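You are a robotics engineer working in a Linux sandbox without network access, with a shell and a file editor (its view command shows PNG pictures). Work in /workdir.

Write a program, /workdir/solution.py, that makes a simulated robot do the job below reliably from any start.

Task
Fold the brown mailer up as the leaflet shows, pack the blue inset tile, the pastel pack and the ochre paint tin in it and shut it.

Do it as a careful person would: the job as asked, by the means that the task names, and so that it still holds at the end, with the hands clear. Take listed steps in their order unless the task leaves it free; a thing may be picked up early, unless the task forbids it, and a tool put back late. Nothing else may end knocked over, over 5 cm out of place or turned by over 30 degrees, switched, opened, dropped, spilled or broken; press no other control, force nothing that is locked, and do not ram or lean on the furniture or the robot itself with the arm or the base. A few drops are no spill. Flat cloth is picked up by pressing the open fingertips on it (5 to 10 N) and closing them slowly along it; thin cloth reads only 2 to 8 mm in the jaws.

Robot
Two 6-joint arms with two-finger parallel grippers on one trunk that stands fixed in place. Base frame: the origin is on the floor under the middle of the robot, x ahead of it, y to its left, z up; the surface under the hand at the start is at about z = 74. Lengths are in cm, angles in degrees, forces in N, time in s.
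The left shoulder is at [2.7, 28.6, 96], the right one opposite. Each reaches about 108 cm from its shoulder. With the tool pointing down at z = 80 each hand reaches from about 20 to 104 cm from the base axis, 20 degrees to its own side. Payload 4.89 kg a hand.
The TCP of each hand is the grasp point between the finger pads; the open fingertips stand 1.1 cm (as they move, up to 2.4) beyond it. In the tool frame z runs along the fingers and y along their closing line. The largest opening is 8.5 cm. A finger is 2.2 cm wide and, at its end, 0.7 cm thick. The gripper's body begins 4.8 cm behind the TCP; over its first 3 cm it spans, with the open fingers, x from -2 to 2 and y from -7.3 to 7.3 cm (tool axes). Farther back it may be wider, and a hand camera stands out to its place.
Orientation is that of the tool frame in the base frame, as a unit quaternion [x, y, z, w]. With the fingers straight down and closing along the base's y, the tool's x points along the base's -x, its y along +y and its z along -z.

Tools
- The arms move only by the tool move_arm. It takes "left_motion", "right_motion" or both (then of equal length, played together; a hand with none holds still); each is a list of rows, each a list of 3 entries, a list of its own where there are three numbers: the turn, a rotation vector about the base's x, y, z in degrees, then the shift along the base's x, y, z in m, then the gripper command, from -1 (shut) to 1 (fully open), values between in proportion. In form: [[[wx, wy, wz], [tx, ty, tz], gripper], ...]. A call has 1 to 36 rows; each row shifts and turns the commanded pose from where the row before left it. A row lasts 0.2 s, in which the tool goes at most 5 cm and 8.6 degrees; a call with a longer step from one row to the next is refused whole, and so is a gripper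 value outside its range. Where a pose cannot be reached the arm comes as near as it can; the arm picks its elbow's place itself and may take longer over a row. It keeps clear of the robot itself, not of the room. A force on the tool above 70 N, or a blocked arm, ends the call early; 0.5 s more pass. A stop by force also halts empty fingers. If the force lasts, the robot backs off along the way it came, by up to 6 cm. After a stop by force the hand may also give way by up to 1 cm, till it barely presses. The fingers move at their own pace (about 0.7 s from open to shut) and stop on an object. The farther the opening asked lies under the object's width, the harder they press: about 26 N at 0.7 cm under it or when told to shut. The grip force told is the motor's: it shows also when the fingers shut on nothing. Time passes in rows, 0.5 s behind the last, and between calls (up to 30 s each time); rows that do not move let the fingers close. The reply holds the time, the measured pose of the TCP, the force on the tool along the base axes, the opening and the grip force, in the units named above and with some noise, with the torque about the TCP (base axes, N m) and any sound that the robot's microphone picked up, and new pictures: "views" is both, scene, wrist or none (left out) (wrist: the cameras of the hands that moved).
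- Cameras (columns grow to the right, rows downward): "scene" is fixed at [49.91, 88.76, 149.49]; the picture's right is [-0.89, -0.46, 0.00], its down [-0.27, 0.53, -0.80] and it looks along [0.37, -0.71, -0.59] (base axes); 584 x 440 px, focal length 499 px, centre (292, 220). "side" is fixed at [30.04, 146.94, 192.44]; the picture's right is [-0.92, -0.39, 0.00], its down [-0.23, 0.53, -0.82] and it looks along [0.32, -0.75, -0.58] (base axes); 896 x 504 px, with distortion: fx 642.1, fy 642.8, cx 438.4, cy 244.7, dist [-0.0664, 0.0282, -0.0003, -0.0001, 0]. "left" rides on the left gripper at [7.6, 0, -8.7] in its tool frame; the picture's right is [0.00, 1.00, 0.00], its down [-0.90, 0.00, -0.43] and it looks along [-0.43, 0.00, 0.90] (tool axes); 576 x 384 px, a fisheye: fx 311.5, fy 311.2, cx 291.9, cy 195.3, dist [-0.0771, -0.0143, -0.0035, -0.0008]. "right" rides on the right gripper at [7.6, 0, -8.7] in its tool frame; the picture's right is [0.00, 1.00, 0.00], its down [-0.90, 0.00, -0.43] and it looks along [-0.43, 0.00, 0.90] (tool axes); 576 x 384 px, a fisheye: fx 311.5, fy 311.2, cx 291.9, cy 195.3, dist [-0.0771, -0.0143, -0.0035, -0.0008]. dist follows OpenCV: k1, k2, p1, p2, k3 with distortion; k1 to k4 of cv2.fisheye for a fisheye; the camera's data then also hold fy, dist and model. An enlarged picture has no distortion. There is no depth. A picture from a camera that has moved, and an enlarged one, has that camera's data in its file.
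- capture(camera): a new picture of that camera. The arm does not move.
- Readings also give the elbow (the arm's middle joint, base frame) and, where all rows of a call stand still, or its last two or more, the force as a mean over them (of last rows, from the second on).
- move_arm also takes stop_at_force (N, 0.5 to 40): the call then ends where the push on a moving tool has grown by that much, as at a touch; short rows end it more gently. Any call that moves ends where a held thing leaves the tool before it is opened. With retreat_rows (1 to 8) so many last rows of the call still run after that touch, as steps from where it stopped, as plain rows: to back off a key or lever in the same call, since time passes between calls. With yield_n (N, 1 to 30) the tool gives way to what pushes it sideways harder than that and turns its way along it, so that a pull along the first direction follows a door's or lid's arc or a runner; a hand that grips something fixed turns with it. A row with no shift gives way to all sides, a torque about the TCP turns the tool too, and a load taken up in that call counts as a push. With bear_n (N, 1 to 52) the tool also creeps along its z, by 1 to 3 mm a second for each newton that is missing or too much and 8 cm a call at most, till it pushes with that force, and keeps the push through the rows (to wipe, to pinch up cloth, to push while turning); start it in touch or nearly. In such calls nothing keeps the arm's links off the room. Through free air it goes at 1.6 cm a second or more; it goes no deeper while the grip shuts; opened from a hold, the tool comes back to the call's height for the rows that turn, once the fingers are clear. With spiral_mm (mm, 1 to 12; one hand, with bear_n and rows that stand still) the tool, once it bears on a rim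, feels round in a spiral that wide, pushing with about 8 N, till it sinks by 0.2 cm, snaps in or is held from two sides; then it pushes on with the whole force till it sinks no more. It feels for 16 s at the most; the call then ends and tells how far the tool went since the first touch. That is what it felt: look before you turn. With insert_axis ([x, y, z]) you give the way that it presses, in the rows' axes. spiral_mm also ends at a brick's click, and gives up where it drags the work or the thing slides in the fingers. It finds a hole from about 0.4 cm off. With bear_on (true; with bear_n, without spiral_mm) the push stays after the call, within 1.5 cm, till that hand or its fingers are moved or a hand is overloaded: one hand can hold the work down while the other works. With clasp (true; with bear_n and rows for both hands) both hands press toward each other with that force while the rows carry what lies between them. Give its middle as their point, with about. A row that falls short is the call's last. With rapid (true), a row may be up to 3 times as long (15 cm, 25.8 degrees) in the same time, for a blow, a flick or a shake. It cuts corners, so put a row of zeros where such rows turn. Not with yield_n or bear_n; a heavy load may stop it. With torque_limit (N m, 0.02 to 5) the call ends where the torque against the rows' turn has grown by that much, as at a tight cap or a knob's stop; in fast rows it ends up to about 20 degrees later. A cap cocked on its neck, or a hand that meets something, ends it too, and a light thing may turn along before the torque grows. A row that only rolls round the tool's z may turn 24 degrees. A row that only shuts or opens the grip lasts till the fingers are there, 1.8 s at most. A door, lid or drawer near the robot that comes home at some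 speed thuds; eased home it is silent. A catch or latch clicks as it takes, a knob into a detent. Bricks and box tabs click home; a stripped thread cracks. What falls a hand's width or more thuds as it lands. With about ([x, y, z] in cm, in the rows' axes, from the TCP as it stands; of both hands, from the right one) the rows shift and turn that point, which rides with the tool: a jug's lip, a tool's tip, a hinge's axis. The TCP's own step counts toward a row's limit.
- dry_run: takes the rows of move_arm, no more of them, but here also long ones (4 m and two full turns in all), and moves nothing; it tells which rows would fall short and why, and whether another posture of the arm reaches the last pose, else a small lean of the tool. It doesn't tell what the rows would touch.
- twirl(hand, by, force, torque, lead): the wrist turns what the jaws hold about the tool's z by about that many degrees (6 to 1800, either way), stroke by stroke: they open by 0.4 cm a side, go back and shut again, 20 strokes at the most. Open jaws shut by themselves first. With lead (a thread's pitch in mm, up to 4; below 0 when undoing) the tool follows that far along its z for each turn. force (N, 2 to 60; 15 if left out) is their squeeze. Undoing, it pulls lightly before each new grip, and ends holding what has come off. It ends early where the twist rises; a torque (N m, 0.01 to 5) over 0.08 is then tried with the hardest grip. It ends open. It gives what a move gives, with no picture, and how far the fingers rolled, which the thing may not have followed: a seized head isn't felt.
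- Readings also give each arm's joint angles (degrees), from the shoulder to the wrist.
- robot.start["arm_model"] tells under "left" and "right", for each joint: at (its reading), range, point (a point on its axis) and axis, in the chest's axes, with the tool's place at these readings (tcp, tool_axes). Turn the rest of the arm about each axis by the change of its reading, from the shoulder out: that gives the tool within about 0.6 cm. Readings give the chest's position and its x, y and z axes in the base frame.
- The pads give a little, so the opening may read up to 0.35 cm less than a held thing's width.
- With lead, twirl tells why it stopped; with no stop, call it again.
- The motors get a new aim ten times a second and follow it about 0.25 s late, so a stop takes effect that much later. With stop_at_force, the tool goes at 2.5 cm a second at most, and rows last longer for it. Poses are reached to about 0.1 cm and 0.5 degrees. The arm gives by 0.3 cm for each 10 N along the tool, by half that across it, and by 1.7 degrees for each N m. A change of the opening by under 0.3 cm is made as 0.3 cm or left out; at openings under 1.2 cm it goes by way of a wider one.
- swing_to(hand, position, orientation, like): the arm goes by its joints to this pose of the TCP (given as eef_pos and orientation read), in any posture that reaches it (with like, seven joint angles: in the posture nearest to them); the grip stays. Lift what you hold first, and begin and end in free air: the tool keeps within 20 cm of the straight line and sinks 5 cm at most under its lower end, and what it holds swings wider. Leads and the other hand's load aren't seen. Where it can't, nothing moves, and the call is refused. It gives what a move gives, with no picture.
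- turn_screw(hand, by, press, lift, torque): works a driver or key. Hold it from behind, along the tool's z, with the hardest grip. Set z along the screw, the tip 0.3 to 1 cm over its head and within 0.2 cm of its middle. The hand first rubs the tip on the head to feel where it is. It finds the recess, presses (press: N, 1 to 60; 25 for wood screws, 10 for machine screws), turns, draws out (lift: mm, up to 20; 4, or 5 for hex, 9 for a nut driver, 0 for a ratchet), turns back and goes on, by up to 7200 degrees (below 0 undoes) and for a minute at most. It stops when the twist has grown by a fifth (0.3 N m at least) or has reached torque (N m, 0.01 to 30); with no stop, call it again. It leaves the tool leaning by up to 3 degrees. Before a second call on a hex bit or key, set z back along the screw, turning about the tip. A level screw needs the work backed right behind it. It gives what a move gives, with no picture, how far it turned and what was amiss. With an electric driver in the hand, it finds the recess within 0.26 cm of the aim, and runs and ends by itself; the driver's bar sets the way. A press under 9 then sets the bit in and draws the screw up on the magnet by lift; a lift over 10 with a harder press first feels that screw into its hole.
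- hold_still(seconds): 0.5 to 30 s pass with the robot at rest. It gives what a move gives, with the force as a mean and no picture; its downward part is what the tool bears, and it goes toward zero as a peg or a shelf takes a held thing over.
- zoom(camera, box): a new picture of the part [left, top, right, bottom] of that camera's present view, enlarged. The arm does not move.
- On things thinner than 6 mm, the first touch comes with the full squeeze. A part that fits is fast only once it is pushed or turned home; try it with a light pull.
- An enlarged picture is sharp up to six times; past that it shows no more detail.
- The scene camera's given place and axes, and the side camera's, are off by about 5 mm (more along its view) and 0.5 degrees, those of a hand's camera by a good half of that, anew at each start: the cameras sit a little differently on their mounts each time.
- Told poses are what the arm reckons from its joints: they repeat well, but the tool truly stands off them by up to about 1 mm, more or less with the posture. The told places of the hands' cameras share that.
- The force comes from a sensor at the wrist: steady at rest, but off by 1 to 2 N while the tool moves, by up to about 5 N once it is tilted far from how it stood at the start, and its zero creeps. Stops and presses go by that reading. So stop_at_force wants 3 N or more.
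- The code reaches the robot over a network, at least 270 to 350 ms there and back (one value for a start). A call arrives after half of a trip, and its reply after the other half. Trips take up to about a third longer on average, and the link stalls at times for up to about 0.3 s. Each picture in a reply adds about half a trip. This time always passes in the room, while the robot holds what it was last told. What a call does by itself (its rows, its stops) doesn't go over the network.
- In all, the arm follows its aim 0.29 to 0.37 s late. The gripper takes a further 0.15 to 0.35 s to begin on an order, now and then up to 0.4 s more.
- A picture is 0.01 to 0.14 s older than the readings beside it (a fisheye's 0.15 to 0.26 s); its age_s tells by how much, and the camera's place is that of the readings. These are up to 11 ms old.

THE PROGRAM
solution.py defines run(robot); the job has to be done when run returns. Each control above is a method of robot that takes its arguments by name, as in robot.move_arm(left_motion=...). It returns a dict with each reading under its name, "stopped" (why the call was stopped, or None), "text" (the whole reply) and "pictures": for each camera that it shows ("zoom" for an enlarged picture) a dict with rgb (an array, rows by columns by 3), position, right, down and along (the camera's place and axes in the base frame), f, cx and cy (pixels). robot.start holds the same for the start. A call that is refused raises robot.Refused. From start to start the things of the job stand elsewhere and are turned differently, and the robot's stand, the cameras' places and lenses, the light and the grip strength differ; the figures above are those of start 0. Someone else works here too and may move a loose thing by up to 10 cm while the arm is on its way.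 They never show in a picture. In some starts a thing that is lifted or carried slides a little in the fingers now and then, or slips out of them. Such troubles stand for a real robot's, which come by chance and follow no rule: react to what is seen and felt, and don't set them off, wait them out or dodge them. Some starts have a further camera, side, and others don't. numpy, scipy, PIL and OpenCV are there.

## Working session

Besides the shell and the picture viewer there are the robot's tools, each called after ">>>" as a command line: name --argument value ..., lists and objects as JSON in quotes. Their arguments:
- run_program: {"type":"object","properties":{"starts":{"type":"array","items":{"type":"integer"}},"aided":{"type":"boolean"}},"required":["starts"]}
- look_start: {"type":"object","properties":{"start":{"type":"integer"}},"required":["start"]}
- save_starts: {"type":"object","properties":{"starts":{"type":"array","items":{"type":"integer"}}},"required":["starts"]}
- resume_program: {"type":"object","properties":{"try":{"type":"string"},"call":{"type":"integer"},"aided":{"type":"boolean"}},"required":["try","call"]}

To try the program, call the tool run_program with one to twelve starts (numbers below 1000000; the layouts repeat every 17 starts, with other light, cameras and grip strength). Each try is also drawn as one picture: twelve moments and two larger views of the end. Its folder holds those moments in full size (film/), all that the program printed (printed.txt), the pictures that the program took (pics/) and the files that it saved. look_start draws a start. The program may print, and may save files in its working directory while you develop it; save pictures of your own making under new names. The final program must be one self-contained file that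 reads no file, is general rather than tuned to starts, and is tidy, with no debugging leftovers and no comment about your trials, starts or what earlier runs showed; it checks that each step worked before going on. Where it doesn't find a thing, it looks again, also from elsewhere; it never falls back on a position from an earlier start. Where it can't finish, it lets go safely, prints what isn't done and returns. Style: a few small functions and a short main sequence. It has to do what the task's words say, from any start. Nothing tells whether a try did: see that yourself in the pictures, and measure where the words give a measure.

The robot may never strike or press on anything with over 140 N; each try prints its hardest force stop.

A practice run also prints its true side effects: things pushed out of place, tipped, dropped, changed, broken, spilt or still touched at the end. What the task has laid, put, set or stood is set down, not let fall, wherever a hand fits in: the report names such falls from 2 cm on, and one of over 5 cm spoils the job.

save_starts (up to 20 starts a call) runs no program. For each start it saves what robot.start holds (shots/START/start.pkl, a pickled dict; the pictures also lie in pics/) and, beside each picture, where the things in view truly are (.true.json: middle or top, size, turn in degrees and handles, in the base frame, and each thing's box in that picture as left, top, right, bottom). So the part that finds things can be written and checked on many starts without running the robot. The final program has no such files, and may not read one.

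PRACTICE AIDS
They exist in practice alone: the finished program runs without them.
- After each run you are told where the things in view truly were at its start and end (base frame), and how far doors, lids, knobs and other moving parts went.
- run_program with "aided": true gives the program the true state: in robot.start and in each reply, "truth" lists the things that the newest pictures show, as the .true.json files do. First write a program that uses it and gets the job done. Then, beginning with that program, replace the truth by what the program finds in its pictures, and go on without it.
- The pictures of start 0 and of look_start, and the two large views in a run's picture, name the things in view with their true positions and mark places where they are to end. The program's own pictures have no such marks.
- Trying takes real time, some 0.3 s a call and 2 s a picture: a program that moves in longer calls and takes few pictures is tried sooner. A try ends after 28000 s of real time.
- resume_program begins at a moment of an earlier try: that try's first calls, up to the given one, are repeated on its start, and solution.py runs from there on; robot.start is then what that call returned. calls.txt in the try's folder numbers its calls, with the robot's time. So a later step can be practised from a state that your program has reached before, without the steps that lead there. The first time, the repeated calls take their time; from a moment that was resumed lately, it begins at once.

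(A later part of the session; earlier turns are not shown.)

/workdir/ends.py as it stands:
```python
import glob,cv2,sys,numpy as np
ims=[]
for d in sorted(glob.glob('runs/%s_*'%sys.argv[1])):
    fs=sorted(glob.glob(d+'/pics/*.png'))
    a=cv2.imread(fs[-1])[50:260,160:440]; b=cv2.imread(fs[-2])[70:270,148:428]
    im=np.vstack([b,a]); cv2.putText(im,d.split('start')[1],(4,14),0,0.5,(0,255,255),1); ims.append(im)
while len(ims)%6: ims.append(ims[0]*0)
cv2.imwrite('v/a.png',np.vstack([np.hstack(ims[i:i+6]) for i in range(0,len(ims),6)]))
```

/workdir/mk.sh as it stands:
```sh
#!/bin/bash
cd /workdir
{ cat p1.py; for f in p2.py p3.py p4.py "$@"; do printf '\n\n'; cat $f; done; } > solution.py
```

View /workdir/v/a.png

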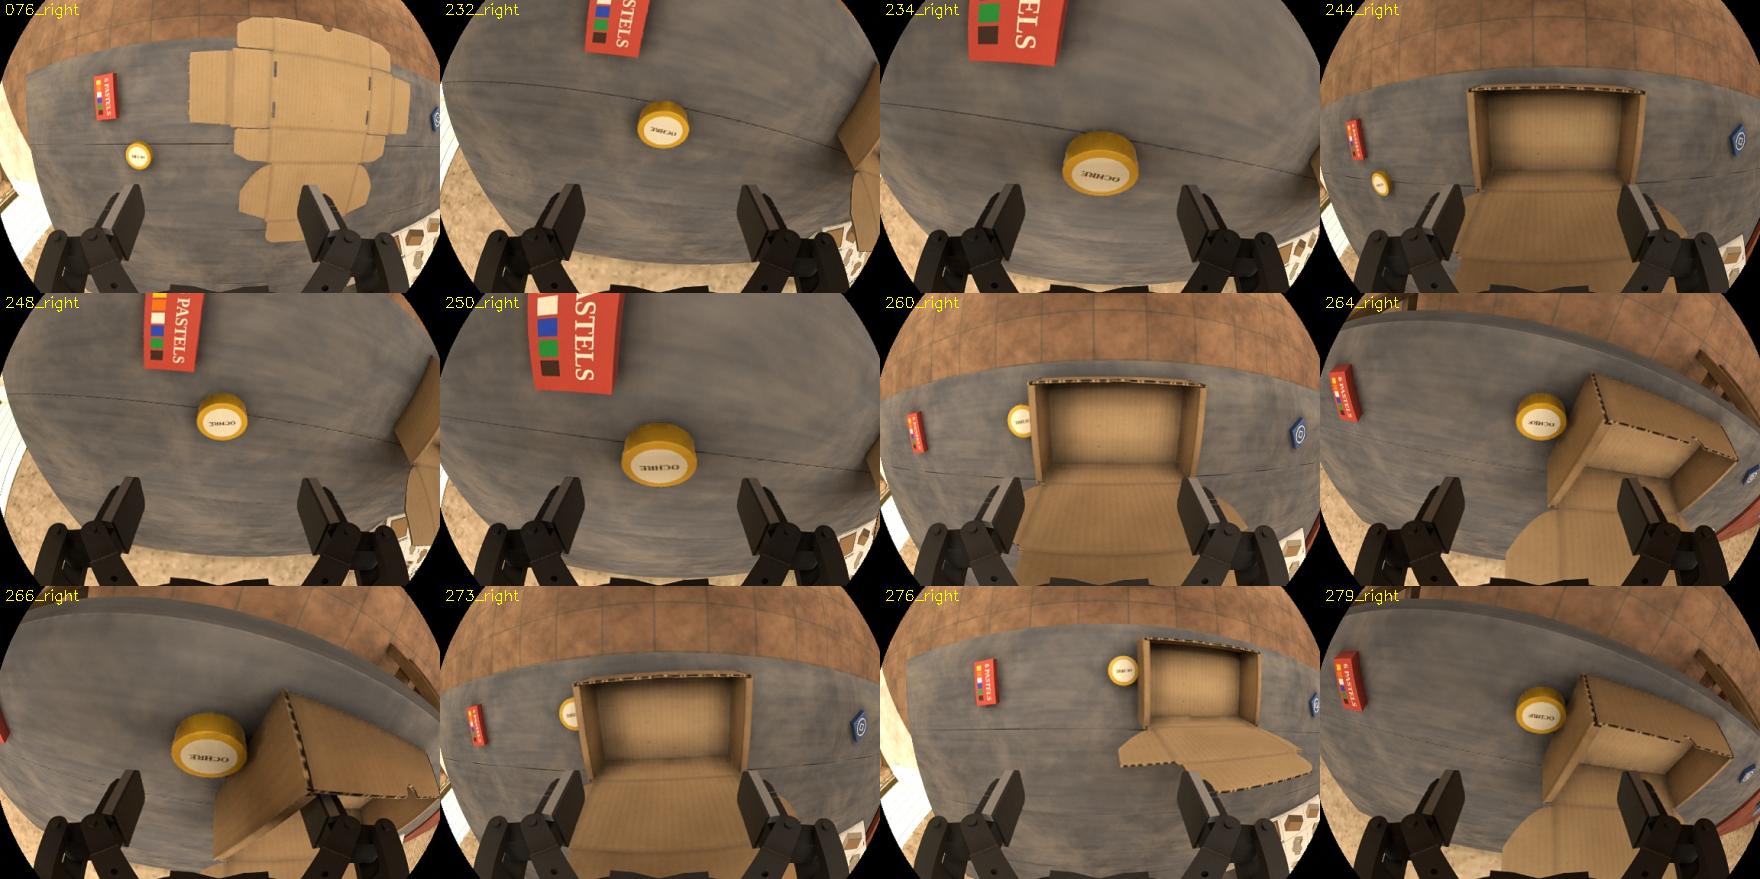

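```bash
cd /workdir && ./mk.sh && diff solution.py old/good_060.py && wc -l solution.py && cat p1.py p4.py
```

```text
967 solution.py
"""Fold the brown mailer, pack the tile, the pastels and the paint tin in it, and shut it.

Lengths are in cm and angles in degrees. A pose on the table is (x, y, heading). The mailer's
own frame lies under the middle of its floor: u runs toward the lid, v to the left, z up.
"""
from collections import namedtuple
from contextlib import suppress

import cv2
import numpy as np
from scipy.spatial import ConvexHull
from scipy.spatial.transform import Rotation

LEFT, RIGHT = 1, -1
HANDS = {LEFT: "left", RIGHT: "right"}
X, Y, Z = np.eye(3)
BASE = np.zeros(3)
TABLE = 74.0
OPEN = 8.5
TILE, PACK, TIN = "blue inset tile", "pastel pack", "ochre paint tin"


class Unfinished(Exception):
    """A step did not work."""


def require(condition, complaint):
    if not condition:
        raise Unfinished(complaint)


# ---------------------------------------------------------------- geometry

def sin(degrees):
    return np.sin(np.radians(degrees))


def cos(degrees):
    return np.cos(np.radians(degrees))


def turn(axis, degrees):
    return Rotation.from_rotvec(np.multiply(axis, degrees), degrees=True).as_matrix()


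def span(start, end, step=8):
    return np.linspace(start, end, int(np.ceil(abs(end - start) / step)) + 1)


def to_base(pose, points):
    return np.asarray(points) @ turn(Z, pose[2]).T + [pose[0], pose[1], TABLE]


def to_local(pose, points):
    return (np.asarray(points) - [pose[0], pose[1], TABLE]) @ turn(Z, pose[2])


def slant(side, forward=0, inward=0, spin=0):
    """Tool axes: the fingers point down, tipped forward and toward the other hand's side."""
    return turn(X, -side * inward) @ turn(Y, -forward) @ turn(Z, side * spin) @ np.diag([-1, 1, -1])


def tip_length(gap):
    """How far the fingertips stand beyond the TCP at this opening."""
    return np.sqrt(5.7 ** 2 - (gap / 2 - 0.6) ** 2) - 3.27


def tip_drop(axes):
    """How far the lowest corner of the shut fingertips lies under their middle."""
    return 1.1 * abs(axes[2, 0]) + 0.65 * abs(axes[2, 1])


# ---------------------------------------------------------------- the robot

Aim = namedtuple("Aim", "tcp axes gap")
View = namedtuple("View", "side rgb position axes lens")


def rotation_between(start, end):
    return Rotation.from_matrix(end.axes @ start.axes.T).as_rotvec(degrees=True)


def subdivide(start, way, step, twist):
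    """The way as aims that lie one row apart."""
    aims = []
    for end in way:
        shift, rotation = end.tcp - start.tcp, rotation_between(start, end)
        count = int(np.ceil(max(np.linalg.norm(shift) / step, np.linalg.norm(rotation) / twist, 1)))
        aims += [Aim(start.tcp + shift * k, turn(rotation, k) @ start.axes, end.gap)
                 for k in np.arange(1, count + 1) / count]
        start = end
    return aims


def as_rows(start, aims):
    return [[rotation_between(a, b).tolist(), ((b.tcp - a.tcp) / 100).tolist(), 2 * b.gap / OPEN - 1]
            for a, b in zip([start] + aims, aims)]


class Cell:
    """The robot, and what is known of the things before it."""

    def __init__(self, robot):
        self.robot, self.reply = robot, robot.start
        self.aims = {side: self.measured(side, min(self.width(side), OPEN)) for side in HANDS}
        self.mounts = {side: np.zeros(6) for side in HANDS}
        self.gains = {side: np.ones(3, np.float32) for side in HANDS}
        self.box = BASE
        self.places = {}
        self.bare = None
        self.clicks = 0

    def width(self, side):
        return self.reply[HANDS[side] + "_gripper_width"]

    def force(self, side):
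        return np.array(self.reply[HANDS[side] + "_ft_force"])

    def measured(self, side, gap):
        axes = Rotation.from_quat(self.reply[HANDS[side] + "_orientation"]).as_matrix()
        return Aim(np.array(self.reply[HANDS[side] + "_eef_pos"]), axes, gap)

    def at(self, u, v, z, axes, gap=0.0, frame=None):
        """The aim that has the fingertips at this point of the frame, else of the mailer."""
        frame = self.box if frame is None else frame
        axes = turn(Z, frame[2]) @ axes
        return Aim(to_base(frame, [u, v, z]) - tip_length(gap) * axes[:, 2], axes, gap)

    def shifted(self, side, by):
        return self.aims[side]._replace(tcp=self.aims[side].tcp + by)

    def call(self, plans, options):
        """Play one call's rows; return why it was stopped, if it was."""
        rows = {HANDS[side] + "_motion": as_rows(self.aims[side], plan) for side, plan in plans.items()}
        self.reply = self.robot.move_arm(**rows, **options)
        self.clicks += self.reply["text"].count("click")
        self.aims.update({side: plan[-1] for side, plan in plans.items()})
        stopped = self.reply["stopped"] or ""
        if stopped or "bear_n" in options or "out of reach" in self.reply["text"]:
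            self.aims = {side: self.measured(side, aim.gap) if stopped or side in plans else aim
                         for side, aim in self.aims.items()}
        require("passed its limit" not in stopped, "a hand met something hard")
        return stopped

    def move_both(self, ways, step=4.0, twist=8.0, **options):
        """Move the hands through their ways, by step cm and twist degrees a row; False if stopped."""
        plans = {side: subdivide(self.aims[side], way, step, twist) for side, way in ways.items()}
        count = max(map(len, plans.values()))
        plans = {side: plan + plan[-1:] * (count - len(plan)) for side, plan in plans.items()}
        held = {side: [aim] for side, aim in self.aims.items()}
        stopped = self.call({side: plan[:36] for side, plan in plans.items()}, options)
        if "left the tool" in stopped:
            row = min(int(stopped.split("row")[1].split()[0].strip(":,")), count - 1)
            return self.move_both({**held, **{side: plan[row:] for side, plan in plans.items()}}, 4.5, 8.5, **options)
        if count > 36 and not stopped:
            return self.move_both({side: plan[36:] for side, plan in plans.items()}, 4.5, 8.5, **options)
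        return not stopped

    def move(self, side, way, step=4.0, twist=8.0, **options):
        return self.move_both({side: way}, step, twist, **options)

    def grip(self, side, gap):
        self.move(side, [self.aims[side]._replace(gap=gap)])
        return self.width(side)

    def pinch(self, side):
        """Shut the fingers; return the thickness of what is between them."""
        self.grip(side, 0)
        return self.grip(side, 0)

    def wait(self, seconds):
        self.reply = self.robot.hold_still(seconds=seconds)

    def view(self, side):
        picture = self.robot.capture(camera=HANDS[side])["pictures"][HANDS[side]]
        axes = np.column_stack([picture[name] for name in ("right", "down", "along")])
        return View(side, picture["rgb"].astype(np.float32), np.array(picture["position"]), axes, picture)

    def corrected(self, view):
        """The view corrected for its camera's colour cast and for how that sits on the hand."""
        shift, rotation = self.mounts[view.side].reshape(2, 3)
        return view._replace(rgb=view.rgb * self.gains[view.side], position=view.position + view.axes @ shift,
                             axes=view.axes @ Rotation.from_rotvec(rotation).as_matrix())
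# ---------------------------------------------------------------- looking about

# Where the fingertips stand for a look at the table: x, y, forward slant and spin.
VANTAGES = [(72, 22, -8, 0), (76, 22, 0, -90), (72, 24, -10, -45), (76, 36, 5, 0), (66, 38, -5, 0)]


def look_from(cell, x, y, forward, spin):
    cell.move_both({side: [cell.at(x, side * y, 28, slant(side, forward, 0, spin), OPEN, BASE)] for side in HANDS})
    return [cell.view(side) for side in HANDS]


def search(cell, name, thing, views=(), calibrate=False):
    """The thing's pose from these views, or else from one vantage after another."""
    for vantage in [None] * bool(views) + VANTAGES:
        pose = locate(cell, look_from(cell, *vantage) if vantage else views, thing, (75, 0), 60, calibrate)
        if pose is not None:
            return pose
    raise Unfinished(f"the {name} is not to be found")


def survey(cell):
    """Find the blank and the items, calibrate the cameras on the blank, and choose its work pose."""
    views = [view for vantage in VANTAGES[:3] for view in look_from(cell, *vantage)]
    cell.gains = {side: balance(views, side) for side in HANDS}
    cell.box = search(cell, "mailer", BLANK, views, calibrate=True)
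    cell.places = {name: search(cell, name, thing, views) for name, thing in ITEMS.items()}
    views = [cell.corrected(view) for view in views]
    cell.bare = bare_table(views)
    return np.array([table_edge(views[:2]) + 8.3, -4, 0])


def look_again(cell):
    """Take the blank's pose anew, and that of the items which show beside it."""
    views = look_from(cell, *VANTAGES[0])
    cell.box = search(cell, "mailer", BLANK, views)
    for name, thing in ITEMS.items():
        seen = locate(cell, views, thing, cell.places[name], 14)
        if seen is not None:
            cell.places[name] = seen


def follow_box(cell, side, thing, v, z):
    """Look down on the mailer with one hand and take its pose anew; return the views that showed it."""
    for u in (-2, -4, -6, 0):
        cell.move(side, [cell.at(u, side * v, z, slant(side, -6), OPEN)])
        views = [cell.view(side)]
        pose = locate(cell, views, thing, cell.box, 12)
        if pose is not None:
            cell.box = pose
            return views
    raise Unfinished("the mailer is not to be found")


# ---------------------------------------------------------------- handling the items

# u, v: the place in the mailer; forward: the fingers' slant, which keeps the hand off the lid;
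# symmetry: the turn after which the item looks the same.
Packing = namedtuple("Packing", "u v forward symmetry")
PACKING = {TIN: Packing(3.1, 3.0, 22, 15), TILE: Packing(-2.6, 3.0, 0, 90), PACK: Packing(0.4, -3.4, 10, 180)}
LOW, HIGH = 2.6, 8.5


def half_size(name):
    return ITEMS[name].solids[0].max(axis=0)[:2]


def clearance(cell, name, points):
    """The least distance from the points to the other items."""
    return min(np.linalg.norm(np.maximum(abs(to_local(pose, points)[:, :2]) - half_size(other), 0), axis=1).min()
               for other, pose in cell.places.items() if other != name)


def grip_frame(cell, side, name):
    """The item's pose, turned so that the fingers have room and the wrist an easy posture."""
    def cost(frame):
        fingers = to_base(frame, [[0, way * (half_size(name)[1] + 1.5), 0] for way in HANDS])
        return abs(frame[2] + side * 10) + 100 * max(0, 1.8 - clearance(cell, name, fingers))

    frames = [cell.places[name] + Z * turned for turned in range(-360, 360, PACKING[name].symmetry)]
    return min((frame for frame in frames if abs(frame[2] + side * 10) <= 100), key=cost)


def at_item(cell, side, name, frame, lift, gap=0.0):
    """The aim that grips the item when it stands in this frame, lifted by so much."""
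    axes = slant(side, PACKING[name].forward)
    return cell.at(0, 0, lift + 0.3 + tip_drop(axes), axes, 2 * half_size(name)[1], frame)._replace(gap=gap)


def holds(cell, side, name):
    return abs(cell.width(side) - 2 * half_size(name)[1]) < 0.7


def home_in(cell, side, name):
    """Come down on the item, looking on the way; True once it lies right under the open fingers."""
    for distance in (11, 3, 3, 3):
        aim = at_item(cell, side, name, grip_frame(cell, side, name), 0, OPEN)
        cell.move(side, [aim._replace(tcp=aim.tcp - distance * aim.axes[:, 2])])
        expected, seen = cell.places[name], locate(cell, [cell.view(side)], ITEMS[name], cell.places[name], 14)
        if seen is None:
            break
        cell.places[name] = seen
        if distance == 3 and np.linalg.norm(seen[:2] - expected[:2]) < 1.5:
            return True
    return False


def pick(cell, side, name):
    """Grip the item; return the frame of the grip, or None."""
    if home_in(cell, side, name):
        frame, gap = grip_frame(cell, side, name), 2 * half_size(name)[1] + 1.8
        cell.move(side, [at_item(cell, side, name, frame, 2.5, gap)])
        if cell.move(side, [at_item(cell, side, name, frame, 0, gap)], step=0.5, stop_at_force=8):
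            cell.pinch(side)
            if holds(cell, side, name):
                return frame
        cell.grip(side, gap)
    cell.move(side, [cell.shifted(side, 10 * Z)])
    return None


def set_down(cell, side, name, frame, floor):
    """Lower the item until it stands and let go of it; False if it was lost, or found no room."""
    standing = at_item(cell, side, name, frame, floor - 0.05)
    if holds(cell, side, name):
        cell.move(side, [standing], step=0.5, stop_at_force=5)
    if not holds(cell, side, name) or cell.aims[side].tcp[2] > standing.tcp[2] + 2.5:
        return False
    cell.grip(side, 2 * half_size(name)[1] + 0.7)
    cell.move(side, [at_item(cell, side, name, frame, 10, cell.aims[side].gap)], step=2)
    cell.places[name] = frame
    return True


def in_the_way(places, boxes, margin):
    """Which of these places the mailer or a hand would pass over, with the mailer in these poses."""
    u, v, _ = np.array([to_local(box, places) for box in boxes]).T
    return (abs(v) < np.interp(u, [9, 16], [30, 20]) + margin).any(axis=1)


def parking_spot(cell, side, name, boxes):
    """The nearest free spot on this hand's side, within its easy reach."""
    reached = (abs(GRID[..., 0] - boxes[-1][0] - 8.5) < 10.5) & (abs(side * GRID[..., 1] - 39) < 16)
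    spots = GRID[::4, ::4][(cell.bare & reached)[::4, ::4]] * [1, 1, 0]
    spots = [spot for spot in spots[~in_the_way(spots, boxes, 6.5)] if clearance(cell, name, [spot]) > 8]
    require(spots, f"there is no room to put the {name} aside")
    return min(spots, key=lambda spot: np.linalg.norm(spot[:2] - cell.places[name][:2]))


def near_side(cell, name):
    return LEFT if cell.places[name][1] > cell.box[1] else RIGHT


def clear_table(cell, goal):
    """Put the items aside that lie where the mailer is to be slid and folded."""
    boxes = np.linspace(cell.box, goal, 5)
    for _ in range(10):
        names = [name for name in ITEMS if in_the_way([cell.places[name]], boxes, half_size(name).max())[0]]
        if not names:
            return
        name, side = names[0], near_side(cell, names[0])
        frame = pick(cell, side, name)
        if frame is not None:
            spot = parking_spot(cell, side, name, boxes) + Z * frame[2]
            cell.move(side, [at_item(cell, side, name, place, LOW) for place in (frame, spot)], step=2)
            if set_down(cell, side, name, spot, 0):
                continue
            require(not holds(cell, side, name), f"the {name} finds no room")
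        cell.places[name] = search(cell, name, ITEMS[name])
    raise Unfinished("the items could not be put aside")


def is_inside(cell, name):
    u, v, _ = to_local(cell.box, cell.places[name])
    return abs(u) < END_HINGE and abs(v) < SIDE_HINGE


def carry_in(cell, side, name, frame):
    """Carry the item low round the lid's wing, then over the side wall to its place, or else back."""
    def in_box(u, v):
        return to_base(cell.box, [u, v, 0]) * [1, 1, 0] + Z * cell.box[2]

    u, v = PACKING[name][:2]
    way = [at_item(cell, side, name, place, lift) for place, lift in
           [(frame, LOW), (in_box(3, side * 28), LOW), (in_box(0, side * 21), LOW), (in_box(0, side * 18), HIGH),
            (in_box(0, v), HIGH), (in_box(u, v), HIGH)]]
    cell.move(side, way[:1], step=1.5)
    if holds(cell, side, name):
        cell.move(side, way, step=2.5)
    if not set_down(cell, side, name, in_box(u, v), 2 * CORE) and holds(cell, side, name):
        cell.move(side, way[::-1], step=2.5)
        require(set_down(cell, side, name, frame, 0) or not holds(cell, side, name), f"the {name} finds no room")


def pack(cell, name):
    """Bring the item into the mailer, and see that it lies there."""
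    for _ in range(5):
        side = near_side(cell, name)
        frame = pick(cell, side, name)
        if frame is not None:
            carry_in(cell, side, name, frame)
        cell.move(side, [cell.shifted(side, 6 * Z), cell.at(-3, side * 20, 22, UPRIGHT, OPEN)])
        cell.places[name] = search(cell, name, ITEMS[name], follow_box(cell, side, TRAY, 2, 22))
        cell.move(side, [cell.at(-3, side * 20, 22, UPRIGHT), rest(cell, side)])
        if is_inside(cell, name):
            return
    raise Unfinished(f"the {name} could not be packed")


# ---------------------------------------------------------------- the job

def place_blank(cell):
    """Bring the blank square before the robot, its front wall over the table's edge."""
    goal = survey(cell)
    for _ in range(12):
        clear_table(cell, goal)
        if np.linalg.norm((goal - cell.box)[:2]) < 0.6 and abs(cell.box[2]) < 2:
            return
        drag(cell, goal)
        look_again(cell)
    raise Unfinished("the blank could not be slid into place")


def fold_tray(cell):
    raise_lid_part(cell)
    fold_back_wall(cell)
    fold_front_wall(cell)
    fold_ears(cell, RIGHT)
    hold_front_wall(cell)
    fold_ears(cell, LEFT)
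    follow_box(cell, LEFT, FLAPS, 21, 16)
    fold_side(cell, LEFT)
    hold_side_wall(cell, LEFT)
    let_go(cell, RIGHT)
    fold_side(cell, RIGHT)
    cell.move(RIGHT, [rest(cell, RIGHT)])
    let_go(cell, LEFT)


def pack_items(cell):
    for name in PACKING:
        pack(cell, name)


def shut(cell):
    hold_side_wall(cell, RIGHT, -3.8, 15)
    fold_wing(cell, LEFT)
    hold_side_wall(cell, LEFT, -3.8, 15)
    let_go(cell, RIGHT)
    fold_wing(cell, RIGHT)
    let_go(cell, LEFT)
    pin_rim(cell)
    crease_flap(cell)
    lower_lid(cell)
    tuck_flap(cell)
    if not is_shut(cell):
        cell.box, share = refine(cell, [cell.view(LEFT)], TRAY, cell.box)
        require(share > 0.3, "the mailer has slid away")
        pin_rim(cell)
        tuck_flap(cell)
        require(is_shut(cell), "the lid does not stay down")
    cell.move(LEFT, [rest(cell, LEFT)])


def withdraw(cell, side):
    """Set down what the hand still carries, let go, and take the hand up and away."""
    if cell.aims[side].gap == 0 and cell.width(side) > 3:
        cell.move(side, [cell.shifted(side, (TABLE + 2 - cell.aims[side].tcp[2]) * Z)], step=0.5, stop_at_force=5)
    if cell.width(side) > 0.1:
        cell.grip(side, min(cell.width(side) + 1.5, OPEN))
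    back = -6 * cell.aims[side].axes[:, 2]
    cell.move(side, [cell.shifted(side, back + height * Z) for height in (4, 12)], step=2)


def run(robot):
    cell = Cell(robot)
    to_do = ["fold the mailer up", "pack the items", "shut the mailer"]
    try:
        place_blank(cell)
        for step in (fold_tray, pack_items, shut):
            step(cell)
            to_do.pop(0)
    except (Unfinished, robot.Refused) as trouble:
        for side in (RIGHT, LEFT):
            with suppress(Unfinished, robot.Refused):
                withdraw(cell, side)
        print(f"Stopped, because {trouble}. Not done: {', '.join(to_do)}.")
```

```bash
cd /workdir && python3 ends.py 060; ls tries | tail -15
```

```text
(no output)
```

View /workdir/v/a.png

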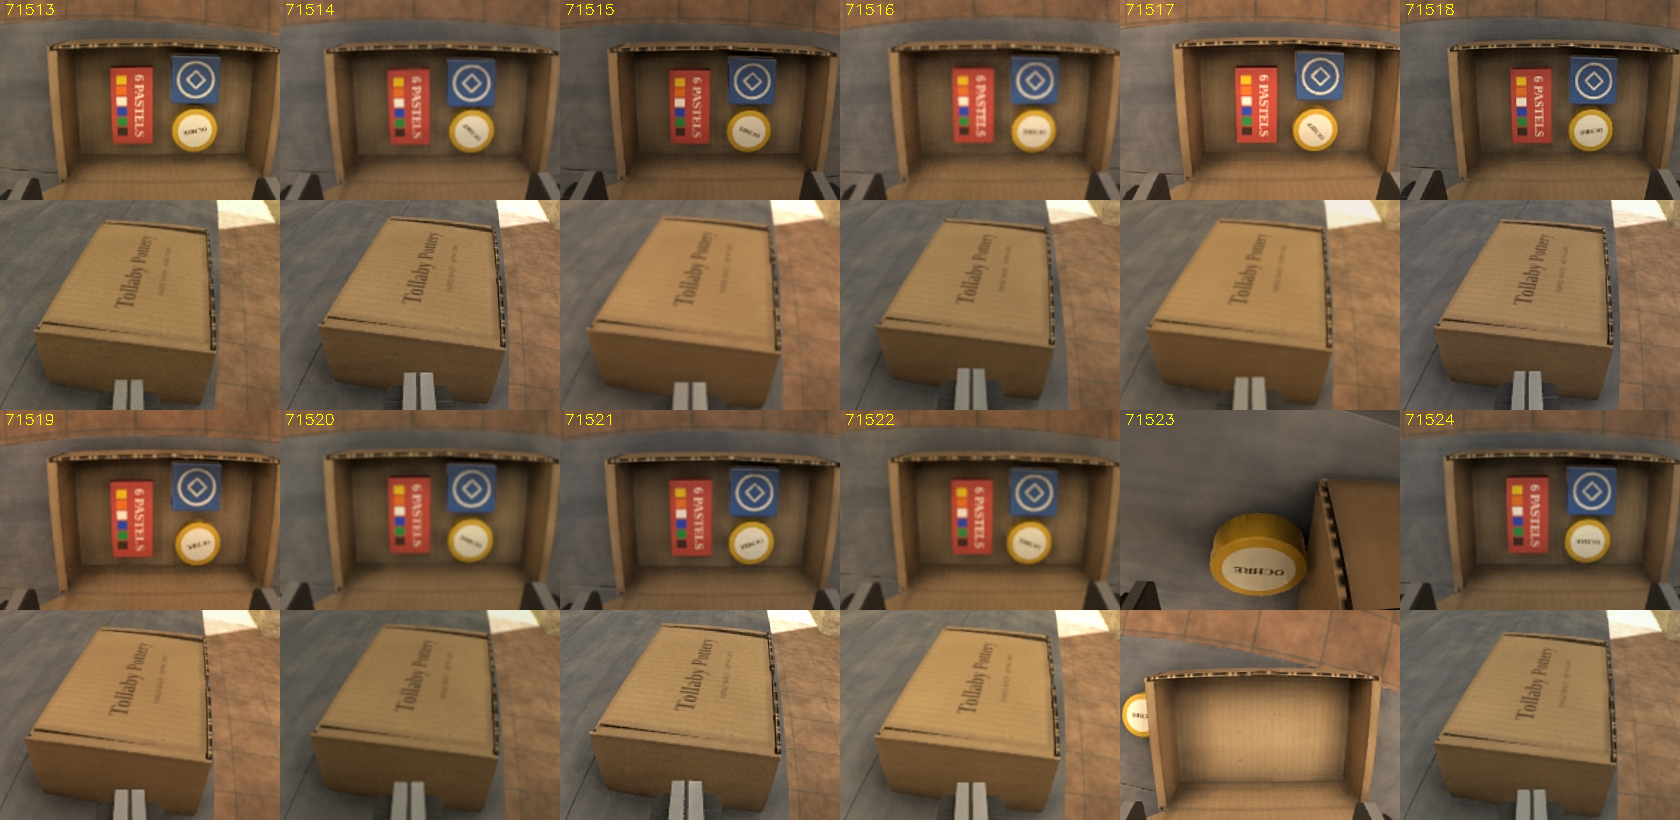

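```bash
cd /workdir && ls; cat ends.py seq.py; cat t.py t2.py r.py dev.py q.py mk.sh
```

```text
__pycache__
dev.py
ed.py
ends.py
f.py
kin.py
last.sh
lib.py
logs.sh
mk.sh
mock.py
mock2.py
mock3.py
mont.py
old
ortho.py
ov.py
p1.py
p2.py
p3.py
p4.py
pics
q.py
r.py
reloc_test.py
runs
seq.py
shots
shut_test.py
sm.py
solution.py
start0
t.py
t2.py
tray_test.py
tray_test2.py
tv.py
v
import glob,cv2,sys,numpy as np
ims=[]
for d in sorted(glob.glob('runs/%s_*'%sys.argv[1])):
    fs=sorted(glob.glob(d+'/pics/*.png'))
    a=cv2.imread(fs[-1])[50:260,160:440]; b=cv2.imread(fs[-2])[70:270,148:428]
    im=np.vstack([b,a]); cv2.putText(im,d.split('start')[1],(4,14),0,0.5,(0,255,255),1); ims.append(im)
while len(ims)%6: ims.append(ims[0]*0)
cv2.imwrite('v/a.png',np.vstack([np.hstack(ims[i:i+6]) for i in range(0,len(ims),6)]))
import sys,glob,json
for d in sorted(glob.glob('runs/%s_*'%sys.argv[1])):
    out=[]
    for f in sorted(glob.glob(d+'/pics/*.json')):
        j=json.load(open(f)); n=f.split('/')[-1][:-5]
        if n.startswith('000'): continue
        p=j.get('position') or j.get('pos')
        out.append('%s%s(%.0f,%.0f,%.0f)'%(n.split('_')[0],n.split('_')[1][0].upper(),*p))
    print(d[-6:],open(d+'/printed.txt').read().strip()[:200],' '.join(out[6:]))
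def resumed(robot):
    spy=Spy(robot); cell=Cell(spy)
    a,b=cell.aims[LEFT].tcp,cell.aims[RIGHT].tcp
    h=np.degrees(np.arctan2(*(a-b)[[1,0]]))-90
    cell.box=np.array([*((a+b)/2+turn(Z,h)@[3,0,0])[:2],h])
    for s in HANDS: cell.aims[s]=rest(cell,s)._replace(gap=cell.aims[s].gap)
    return cell
_call=Cell.call
def call(s,plans,options):
    r=_call(s,plans,options)
    if D.trace:
        for c in ('scene','left'): s.robot.capture(camera=c)
        tb=true_box()
        log('  c',D.calls,''.join('LR'[k<0] for k in plans),'err',f1([*to_local(s.box,tb)[:2],tb[2]-s.box[2]]),*[f"{n}={D.T[n]['now']:.0f}" for n in('B','LID','TF','F') if n in D.T],'FL',f1(s.force(LEFT),0),'FR',f1(s.force(RIGHT),0),'w',f1(s.width(RIGHT),2))
    return r
Cell.call=call; D.trace=False; D.shots=False
ERR=[-1.7,0,0]
def run(robot):
    cell=resumed(robot); log('box',f1(cell.box,2))
    pin_rim(cell); crease_flap(cell); lower_lid(cell); D.trace=True; cell.box=cell.box+ERR; tuck_flap(cell); cell.box=cell.box-ERR; D.trace=False; log(is_shut(cell)); pin_rim(cell); D.trace=True; tuck_flap(cell); D.trace=False; log(is_shut(cell))
    print(open('log.txt').read())
D.shots=False; D.k=0
_tf=tuck_flap
def tuck_flap(cell):
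    e=np.array([-1.7,0,0])*(D.k==0); D.k+=1
    cell.box=cell.box+e; _tf(cell); cell.box=cell.box-e
    cell.robot.capture(camera='scene'); report(cell,'tucked')

def shot(cell,tag,cam='scene',at=(0,0,5),size=12):
    c=cell.robot.capture(camera=cam)['pictures'][cam]
    d=to_base(cell.box,at)-c['position']; z=d@c['along']; q=np.array([d@c['right'],d@c['down']])/z*c['f']+[c['cx'],c['cy']]
    H,W=c['rgb'].shape[:2]; a=min(size*c['f']/np.linalg.norm(d),W/2-1); e=a*H/W; x=np.clip(q[0],a,W-a); y=np.clip(q[1],e,H-e)
    Image.fromarray(cell.robot.zoom(camera=cam,box=[int(x-a),int(y-e),int(x+a),int(y+e)])['pictures']['zoom']['rgb']).save(f's{D.n:02d}{tag}.png'); D.n+=1
def tipat(cell,side):
    m=cell.measured(side,0); return to_local(true_box(),m.tcp+m.axes[:,2]*tip_length(cell.width(side)))
def state(cell,tag,names=('LID','wL','wR','TF','B')):
    cell.robot.capture(camera='scene')
    log(tag,*[f"{n}={D.T[n]['now']:.0f}" for n in names if n in D.T],'err'+f1([*to_local(cell.box,true_box())[:2],true_box()[2]-cell.box[2]]),*[f'{HANDS[s][0]} F{f1(cell.force(s))} tip{f1(tipat(cell,s),2)} w{cell.width(s):.2f}' for s in HANDS])


# ================= dev layer
import pickle, functools
from PIL import Image
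def log(*a):
    with open('log.txt','a') as f: print(*a,file=f)
def f1(x,n=1): return str(np.round(np.asarray(x,float),n).tolist()).replace(', ',' ').replace('.0 ',' ').replace('.0]',']')
SHORT={'front wall':'F','back wall':'B','lid':'LID','left front ear':'eFL','right front ear':'eFR','left back ear':'eBL','right back ear':'eBR','left outer wall':'oL','right outer wall':'oR','left wall top':'tL','right wall top':'tR','left inner wall':'iL','right inner wall':'iR','tuck flap':'TF','left lid wing':'wL','right lid wing':'wR'}
class D: t=0; T={}; shown={}; n=0; calls=0; views=0; cam=None; items={}; shots=True
class Spy:
    def __init__(s,r): s.r=r; s.start=r.start; s.Refused=getattr(r,'Refused',KeyError); take(r.start)
    def __getattr__(s,k):
        def f(**kw):
            r=getattr(s.r,k)(**kw); D.calls+=1; take(r); D.t=r.get('t',0) or D.t
            if k!='capture' and k!='zoom':
                for l in r['text'].split('\n'):
                    if not any(l.startswith(x) for x in('t:','stops so far','left_','right_','chest','left joints','right joints')) and l.strip(): log(f'    !{D.calls}',l[:110])
            elif k=='capture' and kw['camera'] in('left','right'):
                p=r['pictures'][kw['camera']]; pickle.dump((kw['camera'],p,dict(D.T),D.cell.box,dict(D.cell.mounts),dict(D.cell.gains)),open(f'view{D.calls:03d}.pkl','wb'))
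            return r
        return f
def take(r):
    for t in r.get('truth') or []:
        n=t['name'].replace('brown mailer','').strip() or 'box'; D.T[SHORT.get(n,n)]=t
def true_box():
    t=D.T['box']; return np.array([*t['centre'][:2],t['yaw']+90])
def report(cell,tag,shot=True):
    if shot and D.shots:
        if D.cam is None: D.cam=cell.robot.capture(camera='scene')['pictures']['scene']
        c=D.cam; d=to_base(cell.box,[2,0,5])-c['position']; z=d@c['along']; q=np.array([d@c['right'],d@c['down']])/z*c['f']+[c['cx'],c['cy']]
        H,W=c['rgb'].shape[:2]; a=min(30*c['f']/np.linalg.norm(d),W/2-1); e=a*H/W; x=np.clip(q[0],a,W-a); y=np.clip(q[1],e,H-e)
        Image.fromarray(cell.robot.zoom(camera='scene',box=[int(x-a),int(y-e),int(x+a),int(y+e)])['pictures']['zoom']['rgb']).save(f'{D.n:02d}{tag}.png'); D.n+=1
    o=[f'{D.calls} {tag}',D.felt]; D.felt=''
    if 'box' in D.T:
        ch=[n for n in sorted(D.T) if abs(D.T[n].get('now',0)-D.shown.get(n,0))>1.4]
        for n in ch: D.shown[n]=D.T[n]['now']
        tb=true_box(); o+=[f"{n}={D.T[n]['now']:.0f}" for n in ch]+['err'+f1([*to_local(cell.box,tb)[:2],tb[2]-cell.box[2]])]
        if D.T['box']['tilt']: o+=[f"tilt{D.T['box']['tilt']}"]
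        for n in ITEMS:
            if n in D.T and n in cell.places:
                c=np.array(D.T[n]['centre'])
                if n not in D.items or np.abs(c-D.items[n]).max()>0.25:
                    D.items[n]=c; l=to_local(tb,c); o+=[n.split()[-1]+('in'+f1(l) if abs(l[1])<10 else f1(c[:2]))+'e'+f1(c[:2]-cell.places[n][:2])]
    log(*o)
def watch(name,shot=True):
    f=globals()[name]
    def g(cell,*a,**k):
        tag=name+''.join({1:'L',-1:'R'}.get(x,'') for x in a[:1] if isinstance(x,int))
        try:
            r=f(cell,*a,**k)
            if isinstance(r,(bool,np.bool_)) and not r: log('FAIL',tag,'returned False')
            return r
        except Unfinished as e: log('FAIL',tag,e); raise
        finally: report(cell,tag,shot)
    globals()[name]=g
for _n in 'survey drag raise_lid_part fold_back_wall fold_front_wall fold_ear hold_front_wall turn_wing raise_side roll_side hold_side_wall set_down squeeze_wing crease_flap lower_lid tuck_flap'.split(): watch(_n)
for _n in 'look_again place_blank follow_box pack pin_rim is_shut'.split(): watch(_n,False)
_sc=set_crease
def set_crease(cell,*a):
    r=_sc(cell,*a); D.felt=f'felt{r:.1f}'; return r
D.felt=''
_init=Cell.__init__
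def _i(s,r): _init(s,r); D.cell=s
Cell.__init__=_i
_run=run
def run(robot):
    _run(Spy(robot)); log('box',f1(D.cell.box),'mounts',*[f1(m*[1,1,1,57,57,57],2) for m in D.cell.mounts.values()],'t',D.t)
_w=Cell.wait
def _wait(s,seconds):
    _w(s,seconds)
    if seconds==7:
        s.robot.capture(camera='scene'); D.top=' '.join(f"{n}^{D.T[n]['now']:.0f}" for n in('wL','wR','TF') if n in D.T and D.T[n]['now']>100); log('   ',D.top,*[f'w^{s.width(h)-s.aims[h].gap:.2f}' for h in HANDS if 1<s.aims[h].gap<3])
Cell.wait=_wait
def run(robot):
    spy=Spy(robot); cell=Cell(spy); D.shots=False
    for c in ('scene','left','right'): spy.capture(camera=c)
    log('box',f1(true_box(),2),*[f"{n}={D.T[n]['now']:.0f}" for n in('B','LID','TF','F','wL','wR') if n in D.T],'FL',f1(cell.force(LEFT),0),'FR',f1(cell.force(RIGHT),0),'w',f1(cell.width(RIGHT),2))
    print(open('log.txt').read())
    cell.box=true_box(); shot(cell,'z',size=20)
#!/bin/bash
cd /workdir
{ cat p1.py; for f in p2.py p3.py p4.py "$@"; do printf '\n\n'; cat $f; done; } > solution.py
```

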